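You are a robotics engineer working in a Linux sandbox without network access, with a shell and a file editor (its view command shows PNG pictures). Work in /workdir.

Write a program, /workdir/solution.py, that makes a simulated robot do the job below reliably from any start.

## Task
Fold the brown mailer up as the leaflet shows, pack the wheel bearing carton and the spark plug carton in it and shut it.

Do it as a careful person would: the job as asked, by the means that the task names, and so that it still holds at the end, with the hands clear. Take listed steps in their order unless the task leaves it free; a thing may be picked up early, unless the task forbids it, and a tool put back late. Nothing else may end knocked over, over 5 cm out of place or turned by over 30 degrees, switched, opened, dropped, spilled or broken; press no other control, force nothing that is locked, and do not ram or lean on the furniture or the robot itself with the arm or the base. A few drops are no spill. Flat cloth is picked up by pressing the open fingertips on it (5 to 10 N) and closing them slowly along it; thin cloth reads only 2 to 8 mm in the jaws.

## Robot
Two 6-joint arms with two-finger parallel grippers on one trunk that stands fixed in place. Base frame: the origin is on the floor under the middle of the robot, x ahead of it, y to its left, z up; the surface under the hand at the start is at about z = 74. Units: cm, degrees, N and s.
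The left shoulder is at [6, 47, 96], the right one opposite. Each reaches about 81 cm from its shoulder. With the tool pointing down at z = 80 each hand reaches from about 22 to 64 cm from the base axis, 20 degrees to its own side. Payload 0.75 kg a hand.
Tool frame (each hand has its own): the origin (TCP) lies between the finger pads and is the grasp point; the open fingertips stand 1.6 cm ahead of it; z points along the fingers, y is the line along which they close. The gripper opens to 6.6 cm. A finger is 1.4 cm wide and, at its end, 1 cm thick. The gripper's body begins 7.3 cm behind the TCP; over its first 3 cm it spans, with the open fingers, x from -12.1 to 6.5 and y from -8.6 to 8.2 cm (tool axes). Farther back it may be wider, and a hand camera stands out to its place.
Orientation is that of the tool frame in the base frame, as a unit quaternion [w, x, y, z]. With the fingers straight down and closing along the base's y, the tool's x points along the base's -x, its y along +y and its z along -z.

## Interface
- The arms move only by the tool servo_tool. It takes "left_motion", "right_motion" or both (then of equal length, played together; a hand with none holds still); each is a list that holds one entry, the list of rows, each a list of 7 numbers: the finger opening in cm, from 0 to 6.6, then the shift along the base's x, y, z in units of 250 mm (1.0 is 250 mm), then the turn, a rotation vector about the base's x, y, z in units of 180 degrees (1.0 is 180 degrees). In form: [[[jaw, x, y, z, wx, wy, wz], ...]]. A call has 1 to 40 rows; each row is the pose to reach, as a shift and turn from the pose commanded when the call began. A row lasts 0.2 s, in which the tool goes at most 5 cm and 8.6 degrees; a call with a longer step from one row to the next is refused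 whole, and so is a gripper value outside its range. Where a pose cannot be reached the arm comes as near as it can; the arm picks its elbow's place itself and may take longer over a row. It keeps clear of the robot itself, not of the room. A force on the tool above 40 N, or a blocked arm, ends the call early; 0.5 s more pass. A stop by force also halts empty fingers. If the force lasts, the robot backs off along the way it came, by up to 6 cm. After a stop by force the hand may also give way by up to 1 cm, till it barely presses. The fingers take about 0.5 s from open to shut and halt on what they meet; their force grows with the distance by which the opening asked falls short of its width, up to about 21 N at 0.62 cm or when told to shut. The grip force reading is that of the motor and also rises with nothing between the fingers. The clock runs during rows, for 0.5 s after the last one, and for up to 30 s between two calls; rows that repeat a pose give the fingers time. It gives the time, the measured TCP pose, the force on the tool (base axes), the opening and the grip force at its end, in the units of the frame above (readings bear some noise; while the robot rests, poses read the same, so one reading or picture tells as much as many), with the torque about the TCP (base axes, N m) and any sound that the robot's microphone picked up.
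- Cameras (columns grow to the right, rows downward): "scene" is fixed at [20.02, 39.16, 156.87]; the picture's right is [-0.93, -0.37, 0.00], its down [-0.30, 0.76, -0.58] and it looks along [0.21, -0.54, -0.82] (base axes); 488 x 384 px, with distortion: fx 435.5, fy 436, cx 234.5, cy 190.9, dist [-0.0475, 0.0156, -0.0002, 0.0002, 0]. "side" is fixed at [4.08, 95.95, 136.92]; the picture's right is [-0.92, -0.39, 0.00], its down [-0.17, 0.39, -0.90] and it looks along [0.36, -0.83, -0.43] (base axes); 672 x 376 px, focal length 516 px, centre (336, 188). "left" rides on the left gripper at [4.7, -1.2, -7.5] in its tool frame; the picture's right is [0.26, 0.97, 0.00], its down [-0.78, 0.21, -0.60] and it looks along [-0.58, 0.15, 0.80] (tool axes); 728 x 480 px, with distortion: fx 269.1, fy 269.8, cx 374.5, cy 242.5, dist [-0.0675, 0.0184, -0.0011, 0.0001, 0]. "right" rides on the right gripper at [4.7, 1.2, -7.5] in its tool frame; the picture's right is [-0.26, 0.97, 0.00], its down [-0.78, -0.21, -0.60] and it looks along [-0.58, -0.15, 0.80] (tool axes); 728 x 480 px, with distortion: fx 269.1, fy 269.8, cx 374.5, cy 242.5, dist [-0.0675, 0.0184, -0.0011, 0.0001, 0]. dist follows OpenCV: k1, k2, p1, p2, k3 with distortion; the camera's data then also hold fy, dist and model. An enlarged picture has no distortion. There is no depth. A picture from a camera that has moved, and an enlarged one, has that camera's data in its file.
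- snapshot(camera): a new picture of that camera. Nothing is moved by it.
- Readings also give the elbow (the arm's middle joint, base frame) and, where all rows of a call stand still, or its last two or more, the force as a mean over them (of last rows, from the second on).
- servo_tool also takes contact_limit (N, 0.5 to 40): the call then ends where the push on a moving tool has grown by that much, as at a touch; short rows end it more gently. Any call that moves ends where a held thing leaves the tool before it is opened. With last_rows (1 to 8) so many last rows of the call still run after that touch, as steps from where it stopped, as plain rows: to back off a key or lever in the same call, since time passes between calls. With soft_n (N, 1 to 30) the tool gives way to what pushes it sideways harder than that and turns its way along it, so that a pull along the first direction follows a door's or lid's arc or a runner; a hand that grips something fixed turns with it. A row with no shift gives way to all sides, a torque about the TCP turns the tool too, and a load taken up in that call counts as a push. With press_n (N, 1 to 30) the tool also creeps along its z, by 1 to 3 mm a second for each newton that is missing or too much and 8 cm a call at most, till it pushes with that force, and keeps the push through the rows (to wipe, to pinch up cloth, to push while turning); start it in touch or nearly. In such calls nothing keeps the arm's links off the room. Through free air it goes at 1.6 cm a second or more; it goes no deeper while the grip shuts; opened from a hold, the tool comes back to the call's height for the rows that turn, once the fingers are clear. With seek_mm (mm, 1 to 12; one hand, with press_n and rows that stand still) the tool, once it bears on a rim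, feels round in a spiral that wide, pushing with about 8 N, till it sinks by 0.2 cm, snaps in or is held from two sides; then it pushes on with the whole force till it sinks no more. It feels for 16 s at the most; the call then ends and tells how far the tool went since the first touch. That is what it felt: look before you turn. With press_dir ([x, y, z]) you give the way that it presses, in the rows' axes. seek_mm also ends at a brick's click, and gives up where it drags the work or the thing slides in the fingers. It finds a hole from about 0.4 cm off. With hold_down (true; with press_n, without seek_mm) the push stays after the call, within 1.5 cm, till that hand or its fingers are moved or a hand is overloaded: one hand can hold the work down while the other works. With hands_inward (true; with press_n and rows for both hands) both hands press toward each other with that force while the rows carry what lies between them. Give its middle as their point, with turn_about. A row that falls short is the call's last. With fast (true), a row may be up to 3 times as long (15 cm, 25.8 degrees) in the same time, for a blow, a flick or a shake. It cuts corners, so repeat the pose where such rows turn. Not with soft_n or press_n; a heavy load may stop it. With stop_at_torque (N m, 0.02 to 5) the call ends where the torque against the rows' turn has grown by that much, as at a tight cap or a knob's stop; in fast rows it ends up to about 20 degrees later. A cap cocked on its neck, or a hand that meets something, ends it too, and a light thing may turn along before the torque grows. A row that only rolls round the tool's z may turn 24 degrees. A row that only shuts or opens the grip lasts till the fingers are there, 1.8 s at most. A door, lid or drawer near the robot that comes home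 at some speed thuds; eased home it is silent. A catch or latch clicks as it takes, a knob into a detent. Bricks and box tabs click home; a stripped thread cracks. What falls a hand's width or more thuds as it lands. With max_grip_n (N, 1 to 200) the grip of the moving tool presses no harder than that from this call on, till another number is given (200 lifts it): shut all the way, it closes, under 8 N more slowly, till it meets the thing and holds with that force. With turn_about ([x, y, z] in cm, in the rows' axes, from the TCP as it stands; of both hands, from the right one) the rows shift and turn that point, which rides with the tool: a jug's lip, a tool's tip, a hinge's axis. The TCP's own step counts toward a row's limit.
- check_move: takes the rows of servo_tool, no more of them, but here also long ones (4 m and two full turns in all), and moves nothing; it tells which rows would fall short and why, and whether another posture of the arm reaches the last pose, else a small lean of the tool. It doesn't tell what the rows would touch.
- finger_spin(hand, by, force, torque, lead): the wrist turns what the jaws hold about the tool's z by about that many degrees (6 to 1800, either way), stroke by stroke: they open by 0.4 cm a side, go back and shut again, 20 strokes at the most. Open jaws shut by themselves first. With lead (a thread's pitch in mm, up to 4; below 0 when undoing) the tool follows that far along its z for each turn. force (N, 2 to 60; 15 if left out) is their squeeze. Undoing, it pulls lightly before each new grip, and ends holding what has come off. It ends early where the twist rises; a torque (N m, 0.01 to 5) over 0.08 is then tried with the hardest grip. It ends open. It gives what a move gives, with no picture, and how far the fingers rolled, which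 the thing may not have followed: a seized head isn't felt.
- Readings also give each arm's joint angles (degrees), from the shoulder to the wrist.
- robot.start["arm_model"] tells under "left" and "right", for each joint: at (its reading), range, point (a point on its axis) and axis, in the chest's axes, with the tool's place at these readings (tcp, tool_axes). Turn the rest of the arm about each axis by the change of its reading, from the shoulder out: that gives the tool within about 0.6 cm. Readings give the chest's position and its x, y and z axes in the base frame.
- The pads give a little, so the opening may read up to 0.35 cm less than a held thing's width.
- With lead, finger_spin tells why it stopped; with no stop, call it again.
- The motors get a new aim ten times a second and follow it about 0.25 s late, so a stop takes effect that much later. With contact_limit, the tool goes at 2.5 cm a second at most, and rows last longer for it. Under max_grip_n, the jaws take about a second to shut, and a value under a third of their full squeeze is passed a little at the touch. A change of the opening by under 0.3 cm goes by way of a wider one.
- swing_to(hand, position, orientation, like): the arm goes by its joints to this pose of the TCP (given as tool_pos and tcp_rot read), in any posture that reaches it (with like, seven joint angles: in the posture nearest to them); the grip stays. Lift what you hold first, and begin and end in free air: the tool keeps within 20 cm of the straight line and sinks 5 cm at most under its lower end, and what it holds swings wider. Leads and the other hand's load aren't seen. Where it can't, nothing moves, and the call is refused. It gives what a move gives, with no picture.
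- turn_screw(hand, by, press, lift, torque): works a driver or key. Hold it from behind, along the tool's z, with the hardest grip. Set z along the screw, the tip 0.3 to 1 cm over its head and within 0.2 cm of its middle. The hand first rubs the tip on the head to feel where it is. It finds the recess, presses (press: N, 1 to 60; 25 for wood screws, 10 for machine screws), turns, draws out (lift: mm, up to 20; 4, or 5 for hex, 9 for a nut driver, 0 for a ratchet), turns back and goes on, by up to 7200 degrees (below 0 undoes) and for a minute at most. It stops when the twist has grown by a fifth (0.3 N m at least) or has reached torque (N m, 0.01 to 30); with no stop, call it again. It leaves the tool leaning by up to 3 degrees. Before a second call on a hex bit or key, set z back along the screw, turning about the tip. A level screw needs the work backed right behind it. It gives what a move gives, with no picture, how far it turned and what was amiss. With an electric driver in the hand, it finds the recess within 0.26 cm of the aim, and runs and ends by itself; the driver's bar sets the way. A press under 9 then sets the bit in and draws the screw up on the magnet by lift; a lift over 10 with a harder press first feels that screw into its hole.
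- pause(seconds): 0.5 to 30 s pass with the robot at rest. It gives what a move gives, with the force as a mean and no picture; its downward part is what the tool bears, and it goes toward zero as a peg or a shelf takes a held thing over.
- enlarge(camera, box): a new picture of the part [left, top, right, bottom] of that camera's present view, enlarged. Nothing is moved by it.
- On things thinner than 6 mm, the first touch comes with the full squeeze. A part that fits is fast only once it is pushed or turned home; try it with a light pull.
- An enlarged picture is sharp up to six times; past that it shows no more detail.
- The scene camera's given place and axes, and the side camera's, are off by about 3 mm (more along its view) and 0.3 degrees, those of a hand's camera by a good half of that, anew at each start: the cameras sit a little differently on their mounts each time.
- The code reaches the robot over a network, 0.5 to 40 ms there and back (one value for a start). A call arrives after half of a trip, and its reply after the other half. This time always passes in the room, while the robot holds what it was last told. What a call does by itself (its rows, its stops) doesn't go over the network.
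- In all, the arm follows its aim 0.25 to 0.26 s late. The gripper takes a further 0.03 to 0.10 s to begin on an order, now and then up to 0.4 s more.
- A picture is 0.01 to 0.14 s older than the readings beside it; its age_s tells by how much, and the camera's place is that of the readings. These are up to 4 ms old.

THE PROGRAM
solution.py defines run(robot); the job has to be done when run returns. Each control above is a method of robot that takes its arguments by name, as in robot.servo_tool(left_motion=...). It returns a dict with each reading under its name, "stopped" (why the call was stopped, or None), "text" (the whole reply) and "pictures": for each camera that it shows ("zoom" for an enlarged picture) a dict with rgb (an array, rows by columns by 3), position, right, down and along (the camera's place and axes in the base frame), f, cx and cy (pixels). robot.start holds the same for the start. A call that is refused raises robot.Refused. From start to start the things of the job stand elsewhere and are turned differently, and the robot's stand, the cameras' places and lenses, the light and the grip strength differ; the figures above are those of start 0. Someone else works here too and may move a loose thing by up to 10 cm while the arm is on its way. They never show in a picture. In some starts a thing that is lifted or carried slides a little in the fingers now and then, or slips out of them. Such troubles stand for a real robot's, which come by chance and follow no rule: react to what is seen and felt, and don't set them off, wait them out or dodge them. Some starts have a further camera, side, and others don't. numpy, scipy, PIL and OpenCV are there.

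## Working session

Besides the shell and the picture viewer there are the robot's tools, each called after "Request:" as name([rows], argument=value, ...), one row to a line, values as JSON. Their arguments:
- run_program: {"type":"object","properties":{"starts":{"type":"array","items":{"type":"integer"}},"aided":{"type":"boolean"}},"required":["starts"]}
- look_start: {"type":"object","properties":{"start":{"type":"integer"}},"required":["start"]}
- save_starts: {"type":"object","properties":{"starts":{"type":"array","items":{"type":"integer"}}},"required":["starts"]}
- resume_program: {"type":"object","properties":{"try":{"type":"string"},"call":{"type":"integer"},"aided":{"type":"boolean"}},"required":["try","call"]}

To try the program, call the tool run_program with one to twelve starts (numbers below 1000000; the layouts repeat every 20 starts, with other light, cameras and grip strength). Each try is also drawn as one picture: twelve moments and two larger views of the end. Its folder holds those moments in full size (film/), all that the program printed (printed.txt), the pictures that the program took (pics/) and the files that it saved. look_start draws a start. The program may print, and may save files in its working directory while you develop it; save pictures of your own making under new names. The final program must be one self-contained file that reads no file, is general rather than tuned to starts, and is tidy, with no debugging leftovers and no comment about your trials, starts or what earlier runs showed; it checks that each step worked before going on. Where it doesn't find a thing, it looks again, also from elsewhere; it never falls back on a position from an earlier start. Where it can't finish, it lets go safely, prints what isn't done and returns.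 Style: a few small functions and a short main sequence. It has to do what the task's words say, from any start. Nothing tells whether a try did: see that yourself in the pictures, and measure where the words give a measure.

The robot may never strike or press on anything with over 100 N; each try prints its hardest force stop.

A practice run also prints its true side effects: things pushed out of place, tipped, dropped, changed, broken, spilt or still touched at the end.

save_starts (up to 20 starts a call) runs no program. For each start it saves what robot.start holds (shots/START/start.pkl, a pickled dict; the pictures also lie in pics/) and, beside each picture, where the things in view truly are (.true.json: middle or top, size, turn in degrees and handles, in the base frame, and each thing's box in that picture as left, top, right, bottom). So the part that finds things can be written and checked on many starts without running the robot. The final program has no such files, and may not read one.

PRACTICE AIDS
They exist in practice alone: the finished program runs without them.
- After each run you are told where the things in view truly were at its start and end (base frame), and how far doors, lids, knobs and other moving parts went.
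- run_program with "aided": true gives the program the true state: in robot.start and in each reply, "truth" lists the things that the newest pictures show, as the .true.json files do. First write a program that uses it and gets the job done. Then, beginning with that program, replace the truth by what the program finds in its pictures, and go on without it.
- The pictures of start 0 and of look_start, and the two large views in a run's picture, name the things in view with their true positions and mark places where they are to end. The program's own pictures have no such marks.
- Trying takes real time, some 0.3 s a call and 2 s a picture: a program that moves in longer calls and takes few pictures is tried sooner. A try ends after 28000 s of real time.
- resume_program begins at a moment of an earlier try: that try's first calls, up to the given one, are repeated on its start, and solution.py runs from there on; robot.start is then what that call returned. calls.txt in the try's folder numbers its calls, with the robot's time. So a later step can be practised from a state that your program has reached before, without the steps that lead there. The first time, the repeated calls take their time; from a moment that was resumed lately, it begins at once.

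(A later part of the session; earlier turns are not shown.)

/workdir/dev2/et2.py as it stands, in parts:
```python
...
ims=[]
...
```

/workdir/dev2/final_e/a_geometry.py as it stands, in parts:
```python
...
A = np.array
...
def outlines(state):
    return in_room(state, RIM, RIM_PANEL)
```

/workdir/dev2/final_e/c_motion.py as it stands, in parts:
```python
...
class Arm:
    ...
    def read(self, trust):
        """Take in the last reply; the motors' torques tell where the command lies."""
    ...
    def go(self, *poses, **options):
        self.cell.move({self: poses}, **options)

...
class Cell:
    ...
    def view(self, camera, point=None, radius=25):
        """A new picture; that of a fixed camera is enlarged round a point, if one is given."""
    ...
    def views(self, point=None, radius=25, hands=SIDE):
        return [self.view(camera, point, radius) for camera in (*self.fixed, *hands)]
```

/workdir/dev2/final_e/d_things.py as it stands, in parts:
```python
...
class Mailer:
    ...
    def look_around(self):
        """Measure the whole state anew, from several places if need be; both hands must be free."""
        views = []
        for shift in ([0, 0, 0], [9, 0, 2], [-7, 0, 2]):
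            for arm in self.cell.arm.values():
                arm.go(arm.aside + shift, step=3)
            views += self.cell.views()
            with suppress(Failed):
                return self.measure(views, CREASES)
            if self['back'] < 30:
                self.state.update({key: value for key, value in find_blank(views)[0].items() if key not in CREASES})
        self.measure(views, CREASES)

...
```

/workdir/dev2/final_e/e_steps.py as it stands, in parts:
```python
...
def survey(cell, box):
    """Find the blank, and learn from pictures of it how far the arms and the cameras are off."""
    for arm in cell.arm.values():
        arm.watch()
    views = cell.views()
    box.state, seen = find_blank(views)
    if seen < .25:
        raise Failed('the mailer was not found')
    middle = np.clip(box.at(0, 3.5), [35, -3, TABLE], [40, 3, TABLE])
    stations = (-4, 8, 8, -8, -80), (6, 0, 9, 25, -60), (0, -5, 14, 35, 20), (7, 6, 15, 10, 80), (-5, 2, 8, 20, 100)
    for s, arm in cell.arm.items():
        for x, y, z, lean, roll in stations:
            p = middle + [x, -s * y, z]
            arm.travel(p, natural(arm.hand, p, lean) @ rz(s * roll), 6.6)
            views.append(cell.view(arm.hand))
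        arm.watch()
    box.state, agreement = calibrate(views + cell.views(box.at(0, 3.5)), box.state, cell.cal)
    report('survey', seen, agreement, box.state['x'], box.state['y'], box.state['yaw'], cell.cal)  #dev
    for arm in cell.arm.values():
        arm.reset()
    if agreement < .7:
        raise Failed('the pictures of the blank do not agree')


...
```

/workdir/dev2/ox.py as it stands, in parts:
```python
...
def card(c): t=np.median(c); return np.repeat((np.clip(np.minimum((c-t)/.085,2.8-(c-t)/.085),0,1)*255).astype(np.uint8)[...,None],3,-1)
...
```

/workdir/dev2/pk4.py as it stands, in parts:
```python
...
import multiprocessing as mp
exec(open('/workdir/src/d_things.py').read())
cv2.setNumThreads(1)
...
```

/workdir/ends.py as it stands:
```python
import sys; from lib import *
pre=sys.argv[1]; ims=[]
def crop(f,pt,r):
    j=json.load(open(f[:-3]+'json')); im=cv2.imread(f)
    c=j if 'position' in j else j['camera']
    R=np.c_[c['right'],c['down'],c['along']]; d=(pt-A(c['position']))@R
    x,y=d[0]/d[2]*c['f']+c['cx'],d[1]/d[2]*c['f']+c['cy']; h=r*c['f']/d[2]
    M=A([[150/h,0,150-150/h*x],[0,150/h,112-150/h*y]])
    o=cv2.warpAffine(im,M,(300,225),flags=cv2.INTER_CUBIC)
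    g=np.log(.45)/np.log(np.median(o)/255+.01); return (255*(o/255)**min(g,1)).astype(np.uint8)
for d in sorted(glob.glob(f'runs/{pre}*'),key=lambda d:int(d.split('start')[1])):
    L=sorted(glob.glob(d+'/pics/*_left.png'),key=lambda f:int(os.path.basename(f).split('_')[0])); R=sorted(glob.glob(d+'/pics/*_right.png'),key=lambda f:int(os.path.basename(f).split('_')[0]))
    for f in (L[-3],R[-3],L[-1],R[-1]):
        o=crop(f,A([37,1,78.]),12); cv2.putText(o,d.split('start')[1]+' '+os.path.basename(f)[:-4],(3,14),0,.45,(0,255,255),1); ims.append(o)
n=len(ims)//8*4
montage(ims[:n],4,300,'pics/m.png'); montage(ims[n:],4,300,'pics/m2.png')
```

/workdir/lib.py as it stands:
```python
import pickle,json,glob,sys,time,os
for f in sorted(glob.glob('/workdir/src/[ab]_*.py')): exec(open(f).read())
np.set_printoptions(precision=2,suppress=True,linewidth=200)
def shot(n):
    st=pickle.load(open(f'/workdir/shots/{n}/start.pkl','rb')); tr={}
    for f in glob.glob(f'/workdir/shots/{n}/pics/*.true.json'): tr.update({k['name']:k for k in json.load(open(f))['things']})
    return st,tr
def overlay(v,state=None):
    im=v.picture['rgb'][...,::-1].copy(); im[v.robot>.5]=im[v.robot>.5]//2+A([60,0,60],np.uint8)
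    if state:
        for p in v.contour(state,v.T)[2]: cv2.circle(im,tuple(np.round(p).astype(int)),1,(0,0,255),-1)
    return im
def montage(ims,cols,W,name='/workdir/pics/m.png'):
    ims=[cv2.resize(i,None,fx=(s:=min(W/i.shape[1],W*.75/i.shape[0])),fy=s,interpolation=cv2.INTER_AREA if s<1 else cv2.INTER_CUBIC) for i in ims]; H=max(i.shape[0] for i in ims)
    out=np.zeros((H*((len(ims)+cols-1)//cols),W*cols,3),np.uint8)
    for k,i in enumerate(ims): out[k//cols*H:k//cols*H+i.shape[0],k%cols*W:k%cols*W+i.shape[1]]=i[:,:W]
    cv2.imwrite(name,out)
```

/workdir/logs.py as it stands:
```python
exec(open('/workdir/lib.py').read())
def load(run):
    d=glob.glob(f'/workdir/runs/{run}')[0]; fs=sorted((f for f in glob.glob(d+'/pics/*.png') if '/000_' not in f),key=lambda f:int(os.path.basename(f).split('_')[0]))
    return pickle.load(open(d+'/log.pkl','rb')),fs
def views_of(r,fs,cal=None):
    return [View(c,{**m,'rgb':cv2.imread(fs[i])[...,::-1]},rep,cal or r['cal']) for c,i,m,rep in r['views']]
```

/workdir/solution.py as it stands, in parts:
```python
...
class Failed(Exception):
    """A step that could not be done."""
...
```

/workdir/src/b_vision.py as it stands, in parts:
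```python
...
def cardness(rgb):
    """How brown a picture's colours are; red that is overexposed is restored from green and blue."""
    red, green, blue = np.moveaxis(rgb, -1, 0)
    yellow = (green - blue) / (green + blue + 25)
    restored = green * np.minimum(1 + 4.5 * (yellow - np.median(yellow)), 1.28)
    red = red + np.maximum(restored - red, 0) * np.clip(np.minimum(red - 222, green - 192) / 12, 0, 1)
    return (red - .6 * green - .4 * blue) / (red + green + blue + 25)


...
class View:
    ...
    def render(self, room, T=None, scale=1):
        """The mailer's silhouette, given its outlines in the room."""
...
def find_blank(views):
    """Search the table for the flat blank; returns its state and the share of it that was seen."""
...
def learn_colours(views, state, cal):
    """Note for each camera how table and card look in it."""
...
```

View /workdir/pics/m.png

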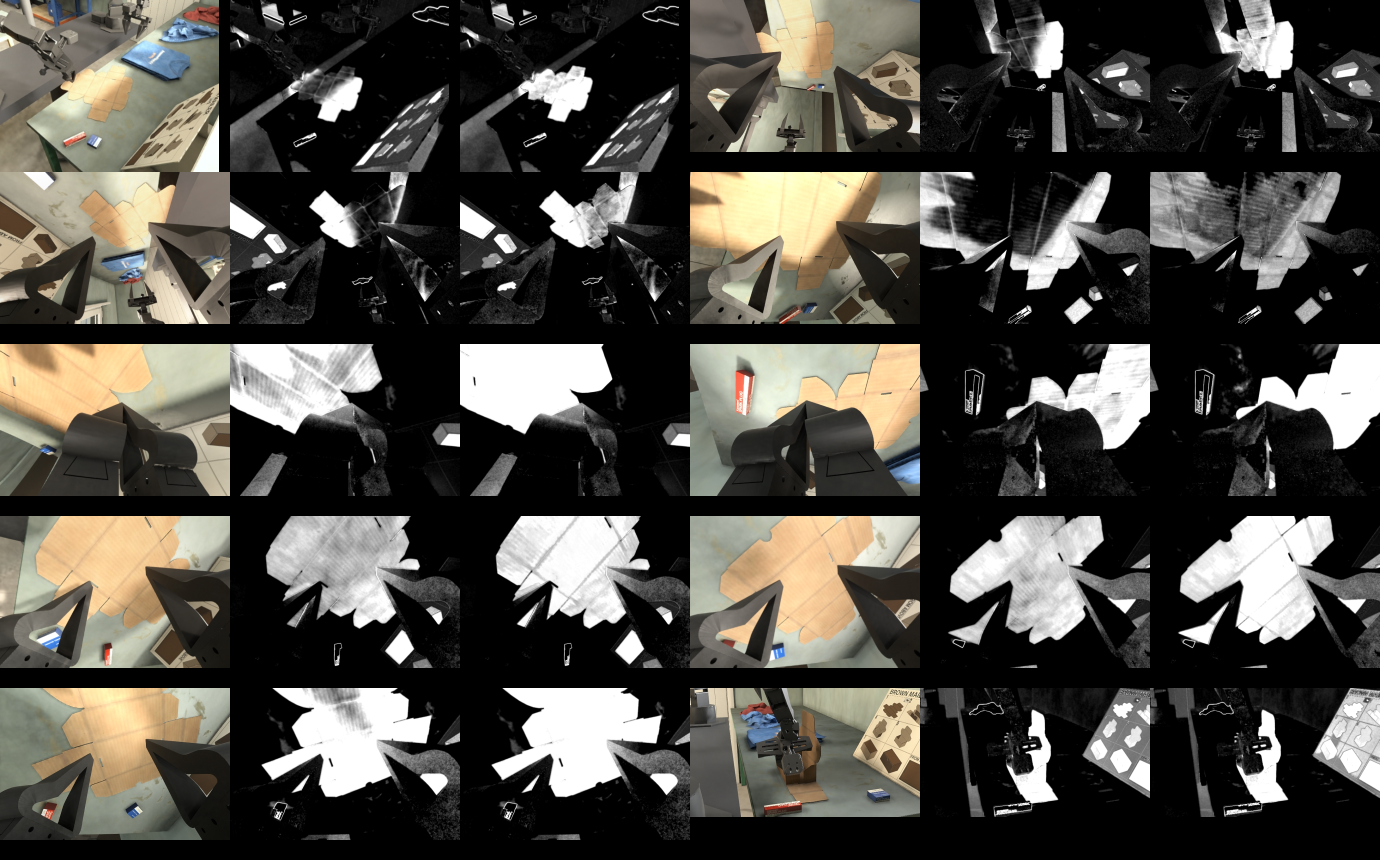

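```bash
cd /workdir; cat > dev2/ox2.py <<'E'
exec(open('/workdir/logs.py').read())
import multiprocessing as mp
cv2.setNumThreads(1)
def make(k):
    def f(rgb):
        red, green, blue = np.moveaxis(rgb, -1, 0)
        yellow = (green - blue) / (green + blue + 25)
        restored = green * np.minimum(1 + k * (yellow - np.median(yellow)), 1.28)
        if k: red = red + np.maximum(restored - red, 0) * np.clip(np.minimum(red - 222, green - 192) / 12, 0, 1)
        return (red - .6 * green - .4 * blue) / (red + green + blue + 25)
    return f
def one(d):
    global cardness
    try: L,fs=load(os.path.basename(d)); r=next(r for r in L if r['kind']=='survey')
    except Exception: return None
    o=[]
    for k in (0,4.5,7):
        cardness=make(k); cal={a:b for a,b in r['cal'].items() if 'colours' not in a}; V=views_of(r,fs,cal); learn_colours(V,r['state'],cal); a=b=n=m=0
        for v in V:
            mask=v.render(outlines(r['state'])); free=v.robot==0
            i=free&(cv2.erode(mask,np.ones((5,5)))>0); t=free&(cv2.dilate(mask,np.ones((41,41)))>cv2.dilate(mask,np.ones((7,7))))
            a+=(v.card[i]<.5).sum(); n+=i.sum(); b+=(v.card[t]>.5).sum(); m+=t.sum()
        o+=[a/n,b/m]
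    return os.path.basename(d),A(o)*100
if __name__=='__main__':
    ds=[os.path.dirname(f) for f in sorted(glob.glob('/workdir/runs/0[56]*/log.pkl'))]
    ds=list({d.split('start')[1]:d for d in ds}.values())
    with mp.Pool(2) as p: R=[r for r in p.map(one,ds,1) if r]
    print(len(R),np.mean([r[1] for r in R],0))
    for r in R:
        if abs(r[1][4:]-r[1][:2]).max()>.15: print(*r)
E
time python3 dev2/ox2.py
```

```text
52 [0.32 0.4  0.18 0.41 0.18 0.41]
052_start30 [0.56 0.61 0.25 0.65 0.25 0.85]
054_start49 [3.02 0.06 0.14 0.08 0.14 0.18]
063_start62 [1.94 0.8  0.14 1.03 0.14 1.03]
060_start73 [1.31 0.05 0.09 0.05 0.09 0.07]
058_start77 [0.42 0.03 0.14 0.03 0.14 0.03]
062_start83 [0.32 0.82 0.13 0.82 0.13 0.82]
real	2m37.044s
user	4m50.401s
sys	0m12.520s
```

Request:
save_starts(starts=[130])

```text
shots/130: start.pkl, pics/000_scene.true.json, pics/000_right.true.json, pics/000_left.true.json, pics/000_side.true.json
```

```bash
cd /workdir; python3 - <<'E'
def rep(p,a,b):
    s=open(p).read(); assert s.count(a)==1,a; open(p,'w').write(s.replace(a,b))
rep('src/b_vision.py','1 + 4.5 * (yellow','1 + 7 * (yellow')
rep('src/d_things.py','''        views = []
        for shift in ([0, 0, 0], [9, 0, 2], [-7, 0, 2]):
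            for arm in self.cell.arm.values():
                arm.go(arm.aside + shift, step=3)
            views += self.cell.views()
            with''','''        for views in self.cell.more_and_more_views():
            with''')
rep('src/c_motion.py','''        return [self.view(camera, point, radius) for camera in (*self.fixed, *hands)]
''','''        return [self.view(camera, point, radius) for camera in (*self.fixed, *hands)]

    def more_and_more_views(self):
        """A growing list of pictures, taken from several places of the two hands, which must stand aside."""
        views = []
        for shift in ([0, 0, 0], [9, 0, 2], [-7, 0, 2]):
            for arm in self.arm.values():
                arm.go(arm.aside + shift, step=3)
            views += self.views()
            yield views
''')
rep('src/e_steps.py','''    views = cell.views()
    box.state, seen = find_blank(views)
    if seen < .25:
        raise Failed('the mailer was not found')
''','''    for views in cell.more_and_more_views():
        box.state, seen = find_blank(views)
        if seen > .25:
            break
    else:
        raise Failed('the mailer was not found')
''')
E
grep -n "def watch" -A8 src/c_motion.py; grep -n "def look_around" -A10 src/d_things.py; ./mk.sh; timeout 100 python3 dev2/dry.py 11 2>&1 | tail -2; ./final.sh; mkdir -p dev2/final_f; cp src/*.py dev2/final_f/; cp solution.py dev2/final_f/solution.txt
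```

```text
132:    def watch(self):
133-        """Wait at the side, with the camera on the mailer."""
134-        self.turn_aside(rx(-24 * SIDE[self.hand]) @ frame(-UP, [0, SIDE[self.hand], 0]), 6.6)
135-
136-
137-class Cell:
138-    """The robot's arms and cameras."""
139-
140-    def __init__(self, robot):
41:    def look_around(self):
42-        """Measure the whole state anew, from several places if need be; both hands must be free."""
43-        for views in self.cell.more_and_more_views():
44-            with suppress(Failed):
45-                return self.measure(views, CREASES)
46-            if self['back'] < 30:
47-                self.state.update({key: value for key, value in find_blank(views)[0].items() if key not in CREASES})
48-        self.measure(views, CREASES)
49-
50-    def measure(self, views, changed):
51-        state, agreement = measure(views, self.state, self.cell.cal, changed)
The mailer is packed and shut.
looks 52 t 1036.6000000000008
 1618 10181 73847 solution.py
unused run
max line 129 0
```

Request:
run_program(starts=[130,140])

```text
start 130: the program ran to its end; ended at 1301 s after 720 calls; force stops 0; side effects: none; picture: runs/073_start130/film.png
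truly, at the start (base frame, cm): brown mailer middle [36.8, 2.5, 74.1], turned 112.0 degrees; wheel bearing carton middle [51.7, -25.5, 74.8], turned 101.0 degrees; brown mailer inside top [36.4, 2.3, 74.2], turned 112.0 degrees; spark plug carton middle [45.1, -29.8, 75.0], turned -110.0 degrees; brown mailer right outer wall middle [32.4, 13.2, 74.1], turned to -0.0 degrees (shut 90.0, open 0.0); brown mailer back wall middle [29.8, -0.3, 74.1], turned to -0.0 degrees (shut 90.0, open 0.0); brown mailer front wall middle [43.7, 5.3, 74.1], turned to 0.0 degrees (shut 90.0, open 0.0); brown mailer right back ear middle [26.1, 9.3, 74.1], turned to 0.0 degrees (shut 90.0, open 0.0); brown mailer right front ear middle [39.7, 14.8, 74.1], turned to -0.0 degrees (shut 90.0, open 0.0); brown mailer right wall top middle [31.2, 16.1, 74.1], turned to -0.0 degrees (shut 90.0, open 0.0); brown mailer right inner wall middle [30.1, 19.0, 74.1], turned to -0.0 degrees (shut 90.0, open 0.0); brown mailer lid middle [22.9, -3.1, 74.1], turned to -0.0 degrees (shut 90.0, open 0.0); brown mailer left outer wall middle [41.1, -8.2, 74.1], turned to -0.0 degrees (shut 90.0, open 0.0); brown mailer left back ear middle [33.8, -9.8, 74.1], turned to 0.0 degrees (shut 90.0, open 0.0); brown mailer right lid wing middle [19.1, 6.0, 74.1], turned to 0.0 degrees (shut 90.0, open 0.0); brown mailer left front ear middle [47.5, -4.3, 74.1], turned to -0.0 degrees (shut 90.0, open 0.0)
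truly, at the end (base frame, cm): brown mailer middle [38.1, 1.3, 74.1], turned -87.0 degrees; wheel bearing carton middle [37.5, -3.1, 75.0], turned -87.0 degrees; brown mailer inside top [38.5, 1.3, 74.2], turned -87.0 degrees; spark plug carton middle [40.1, 3.9, 75.2], turned -83.0 degrees; brown mailer left wall top middle [37.6, 9.6, 80.0], turned to 87.5 degrees (shut 90.0, open 0.0); brown mailer right wall top middle [38.5, -7.1, 80.0], turned to 93.9 degrees (shut 90.0, open 0.0); brown mailer left outer wall middle [37.6, 9.9, 77.1], turned to 89.5 degrees (shut 90.0, open 0.0); brown mailer left lid wing middle [37.8, 8.9, 77.6], turned to 92.5 degrees (shut 90.0, open 0.0); brown mailer left inner wall middle [37.7, 9.4, 77.1], turned to 91.8 degrees (shut 90.0, open 0.0); brown mailer left front ear middle [35.0, 9.5, 76.9], turned to 89.4 degrees (shut 90.0, open 0.0); brown mailer left back ear middle [40.2, 9.8, 76.8], turned to 89.4 degrees (shut 90.0, open 0.0); brown mailer right front ear middle [35.8, -7.2, 76.9], turned to 89.4 degrees (shut 90.0, open 0.0); brown mailer right outer wall middle [38.5, -7.3, 77.1], turned to 89.6 degrees (shut 90.0, open 0.0); brown mailer right lid wing middle [38.5, -6.5, 77.6], turned to 89.3 degrees (shut 90.0, open 0.0); brown mailer right inner wall middle [38.5, -6.8, 77.1], turned to 85.4 degrees (shut 90.0, open 0.0); brown mailer right back ear middle [41.0, -6.9, 76.8], turned to 89.4 degrees (shut 90.0, open 0.0)
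truly, parts that move: brown mailer right outer wall turns from 90 (shut) to 0 (open) degrees: -0 at the start, -2.3 to 90.4 on the way, 89.6 at the end; brown mailer back wall turns from 90 (shut) to 0 (open) degrees: -0 at the start, -0.5 to 152.8 on the way, 91 at the end; brown mailer front wall turns from 90 (shut) to 0 (open) degrees: 0 at the start, -0.5 to 141.8 on the way, 89.2 at the end; brown mailer right back ear turns from 90 (shut) to 0 (open) degrees: 0 at the start, -13.4 to 137.1 on the way, 89.4 at the end; brown mailer right front ear turns from 90 (shut) to 0 (open) degrees: -0 at the start, -5 to 142.6 on the way, 89.4 at the end; brown mailer right wall top turns from 90 (shut) to 0 (open) degrees: -0 at the start, -0 to 102.8 on the way, 93.9 at the end; brown mailer right inner wall turns from 90 (shut) to 0 (open) degrees: -0 at the start, -0 to 108 on the way, 85.4 at the end; brown mailer lid turns from 90 (shut) to 0 (open) degrees: -0 at the start, -3.4 to 91.6 on the way, 91.6 at the end
The mailer is packed and shut.

start 140: the program ran to its end; ended at 1420 s after 727 calls; force stops 0; side effects: none; picture: runs/073_start140/film.png
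truly, at the start (base frame, cm): brown mailer middle [38.1, -1.4, 74.1], turned -81.0 degrees; wheel bearing carton middle [38.2, -27.2, 74.8], turned 101.0 degrees; brown mailer inside top [38.5, -1.4, 74.2], turned -81.0 degrees; spark plug carton middle [56.6, -22.1, 75.0], turned -37.0 degrees; brown mailer right inner wall middle [41.0, -19.0, 74.1], turned to -0.0 degrees (shut 90.0, open 0.0); brown mailer left outer wall middle [36.2, 10.0, 74.1], turned to -0.0 degrees (shut 90.0, open 0.0); brown mailer left front ear middle [29.1, 7.6, 74.1], turned to -0.0 degrees (shut 90.0, open 0.0); brown mailer left wall top middle [35.7, 13.1, 74.1], turned to -0.0 degrees (shut 90.0, open 0.0); brown mailer right wall top middle [40.4, -16.0, 74.1], turned to -0.0 degrees (shut 90.0, open 0.0); brown mailer left inner wall middle [35.2, 16.2, 74.1], turned to -0.0 degrees (shut 90.0, open 0.0); brown mailer left back ear middle [43.7, 10.0, 74.1], turned to 0.0 degrees (shut 90.0, open 0.0); brown mailer front wall middle [30.7, -2.6, 74.1], turned to 0.0 degrees (shut 90.0, open 0.0); brown mailer back wall middle [45.5, -0.2, 74.1], turned to -0.0 degrees (shut 90.0, open 0.0); brown mailer right outer wall middle [39.9, -12.8, 74.1], turned to -0.0 degrees (shut 90.0, open 0.0); brown mailer right front ear middle [32.5, -12.8, 74.1], turned to -0.0 degrees (shut 90.0, open 0.0); brown mailer right back ear middle [47.0, -10.4, 74.1], turned to 0.0 degrees (shut 90.0, open 0.0)
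truly, at the end (base frame, cm): brown mailer middle [36.8, 0.9, 74.1], turned -87.0 degrees; wheel bearing carton middle [36.6, -3.4, 75.0], turned -85.0 degrees; brown mailer inside top [37.2, 0.9, 74.2], turned -87.0 degrees; spark plug carton middle [40.0, 3.3, 75.3], turned 93.0 degrees; brown mailer left wall top middle [36.4, 9.3, 80.0], turned to 88.8 degrees (shut 90.0, open 0.0); brown mailer right wall top middle [37.2, -7.5, 80.0], turned to 87.0 degrees (shut 90.0, open 0.0); brown mailer left outer wall middle [36.4, 9.5, 77.1], turned to 89.5 degrees (shut 90.0, open 0.0); brown mailer left lid wing middle [36.5, 8.6, 77.6], turned to 92.3 degrees (shut 90.0, open 0.0); brown mailer left inner wall middle [36.4, 9.0, 77.1], turned to 90.5 degrees (shut 90.0, open 0.0); brown mailer left front ear middle [33.8, 9.1, 76.9], turned to 89.4 degrees (shut 90.0, open 0.0); brown mailer left back ear middle [39.0, 9.4, 76.8], turned to 89.4 degrees (shut 90.0, open 0.0); brown mailer right outer wall middle [37.2, -7.7, 77.1], turned to 89.5 degrees (shut 90.0, open 0.0); brown mailer right front ear middle [34.5, -7.6, 76.9], turned to 89.4 degrees (shut 90.0, open 0.0); brown mailer right lid wing middle [37.2, -6.8, 77.6], turned to 92.2 degrees (shut 90.0, open 0.0); brown mailer right inner wall middle [37.2, -7.2, 77.2], turned to 92.3 degrees (shut 90.0, open 0.0); brown mailer right back ear middle [39.7, -7.3, 76.8], turned to 89.4 degrees (shut 90.0, open 0.0)
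truly, parts that move: brown mailer right inner wall turns from 90 (shut) to 0 (open) degrees: -0 at the start, -0.2 to 108.5 on the way, 92.3 at the end; brown mailer left outer wall turns from 90 (shut) to 0 (open) degrees: -0 at the start, -1.3 to 90.4 on the way, 89.5 at the end; brown mailer left front ear turns from 90 (shut) to 0 (open) degrees: -0 at the start, -4.4 to 143.5 on the way, 89.4 at the end; brown mailer left wall top turns from 90 (shut) to 0 (open) degrees: -0 at the start, -0.5 to 103.6 on the way, 88.8 at the end; brown mailer right wall top turns from 90 (shut) to 0 (open) degrees: -0 at the start, -0 to 88.7 on the way, 87 at the end; brown mailer left inner wall turns from 90 (shut) to 0 (open) degrees: -0 at the start, -0 to 108.2 on the way, 90.5 at the end; brown mailer left back ear turns from 90 (shut) to 0 (open) degrees: 0 at the start, -27.1 to 140.2 on the way, 89.4 at the end; brown mailer front wall turns from 90 (shut) to 0 (open) degrees: 0 at the start, 0 to 141.9 on the way, 89.2 at the end
The mailer is packed and shut.
```

```bash
cd /workdir; uptime; for d in runs/073_start130 runs/073_start140 runs/071_start139; do echo $d; ls -l --time-style=full-iso $d | awk '{print $7,$9}' | tr '\n' ' '; echo; ls -lt --time-style=full-iso $d/pics | awk 'NR==2{print $7} END{print $7}'; done; cmp solution.py runs/073_start130/solution.py && echo same; cat > dev2/ends2.py <<'E'
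exec(open('/workdir/ends.py').read().split('for d in sorted')[0].replace('pre=sys.argv[1]; ',''))
for d in [f'runs/071_start{s}' for s in range(131,140)]+['runs/073_start130','runs/073_start140']:
    L=sorted(glob.glob(d+'/pics/*_left.png'),key=lambda f:int(os.path.basename(f).split('_')[0])); R=sorted(glob.glob(d+'/pics/*_right.png'),key=lambda f:int(os.path.basename(f).split('_')[0]))
    for f in (R[-3],L[-1],R[-1]):
        o=crop(f,A([37,1,78.]),12); cv2.putText(o,d.split('start')[1]+' '+os.path.basename(f)[:-4],(3,14),0,.45,(0,255,255),1); ims.append(o)
montage(ims,6,230,'pics/m.png')
E
PYTHONPATH=/workdir python3 dev2/ends2.py
```

```text
 07:18:30 up 14:47,  0 users,  load average: 0.05, 0.11, 0.18
runs/073_start130
  00:00:00.000000000 calls.txt 07:14:49.057670894 film 00:00:00.000000000 film.png 07:14:15.291729964 pics 07:14:16.517668960 printed.txt 06:37:33.546112764 solution.py 
00:00:00.000000000
00:00:00.000000000
runs/073_start140
  00:00:00.000000000 calls.txt 07:17:55.501681977 film 00:00:00.000000000 film.png 07:17:16.074202834 pics 07:17:16.797679677 printed.txt 06:37:31.376461026 solution.py 
00:00:00.000000000
00:00:00.000000000
runs/071_start139
  00:00:00.000000000 calls.txt 06:22:44.661485171 film 00:00:00.000000000 film.png 06:22:03.708081366 pics 06:22:04.701482796 printed.txt 05:46:11.374842286 solution.py 
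00:00:00.000000000
00:00:00.000000000
sameTraceback (most recent call last):
  File "/workdir/dev2/ends2.py", line 1, in <module>
    exec(open('/workdir/ends.py').read().split('for d in sorted')[0].replace('pre=sys.argv[1]; ',''))
    ~~~~^^^^^^^^^^^^^^^^^^^^^^^^^^^^^^^^^^^^^^^^^^^^^^^^^^^^^^^^^^^^^^^^^^^^^^^^^^^^^^^^^^^^^^^^^^^^^
  File "<string>", line 1, in <module>
  File "/workdir/lib.py", line 2, in <module>
    for f in sorted(glob.glob('/workdir/src/[ab]_*.py')): exec(open(f).read())
                                                          ~~~~^^^^^^^^^^^^^^^^
  File "<string>", line 13, in <module>
ModuleNotFoundError: No module named 'cv2'
```

View /workdir/pics/m.png

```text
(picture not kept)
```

```bash
cd /workdir; cp dev2/ends2.py ends2.py; python3 ends2.py; grep -n "#" solution.py | cut -c1-150 | head -50; cmp solution.py dev2/final_f/solution.txt && echo final_f
```

```text
19:TABLE = 74.0                       # height of the table's top
20:TIP = 1.6                          # from the TCP to the fingertips
21:THICK = 0.16                       # of the card
22:SIDE = {'left': 1, 'right': -1}    # sign of y on each arm's side
23:HAND = {-1: 'left', 1: 'right'}    # the hand, and the mailer's panels, of side s
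30:# Geometry
87:# The arms' build
155:# The mailer's build
221:# Seeing
626:# Moving
829:# The things
831:HOME, HEADING = A([35.2, 0, TABLE]), -90    # where both hands reach all of the flat blank
887:# Getting ready
914:# The cartons
1057:# The flat blank
1256:# The standing mailer
1320:    p = p + box.way(0, 1, 0) * 1.4 * (f > 0)    # the back wall leans outward
1340:    kinked = box[top] + box[inner] > 30    # as happens when the front ear keeps the wall down
1559:# The job
final_f
```

View /workdir/pics/m.png

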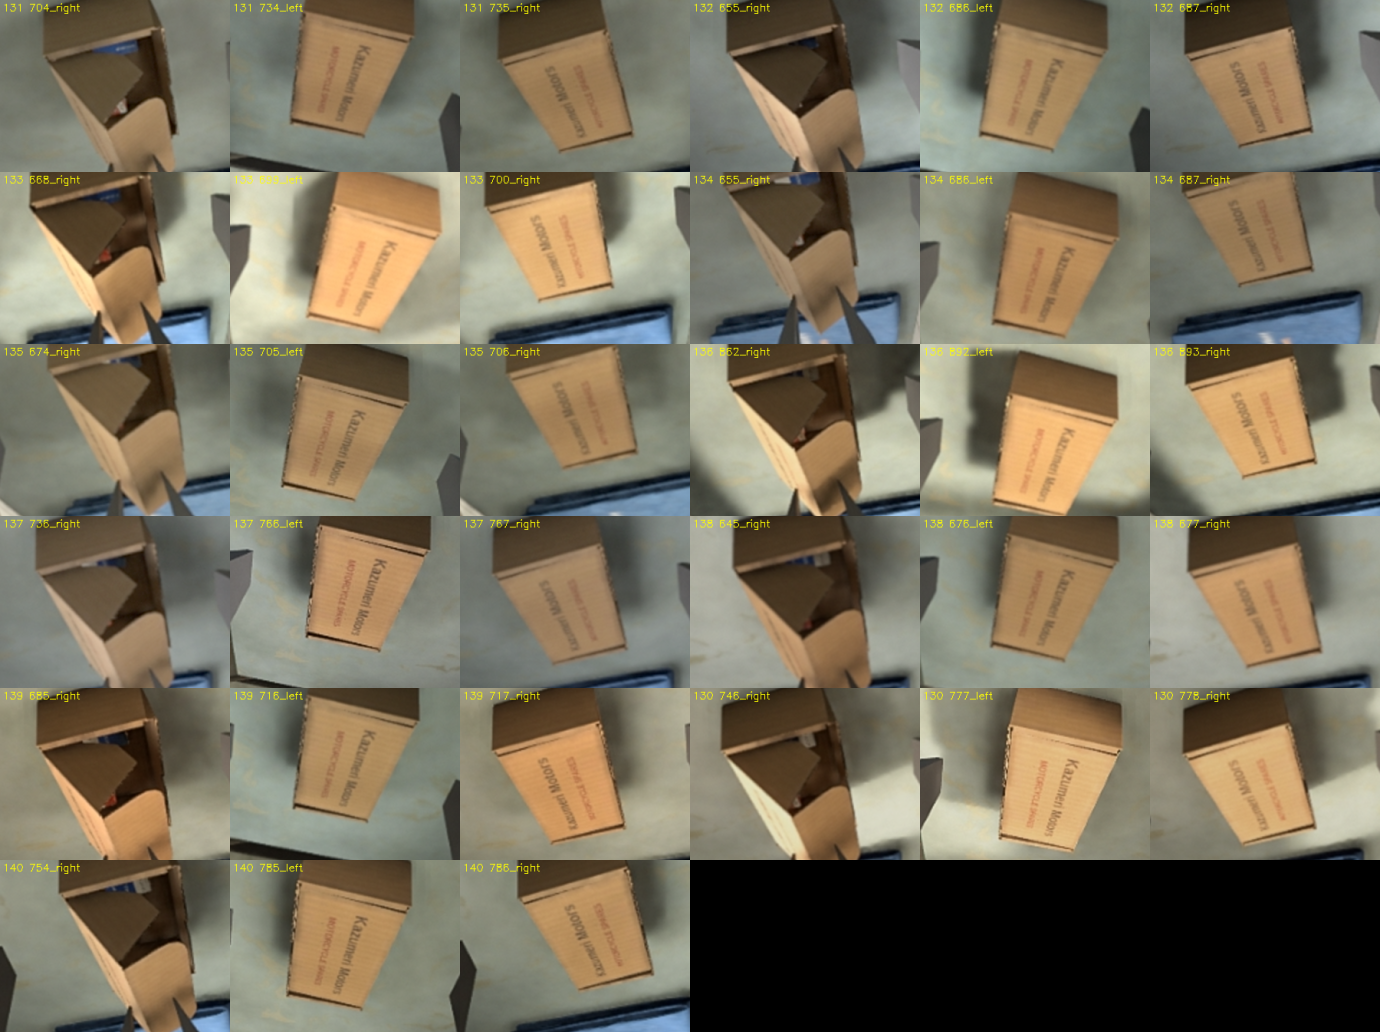

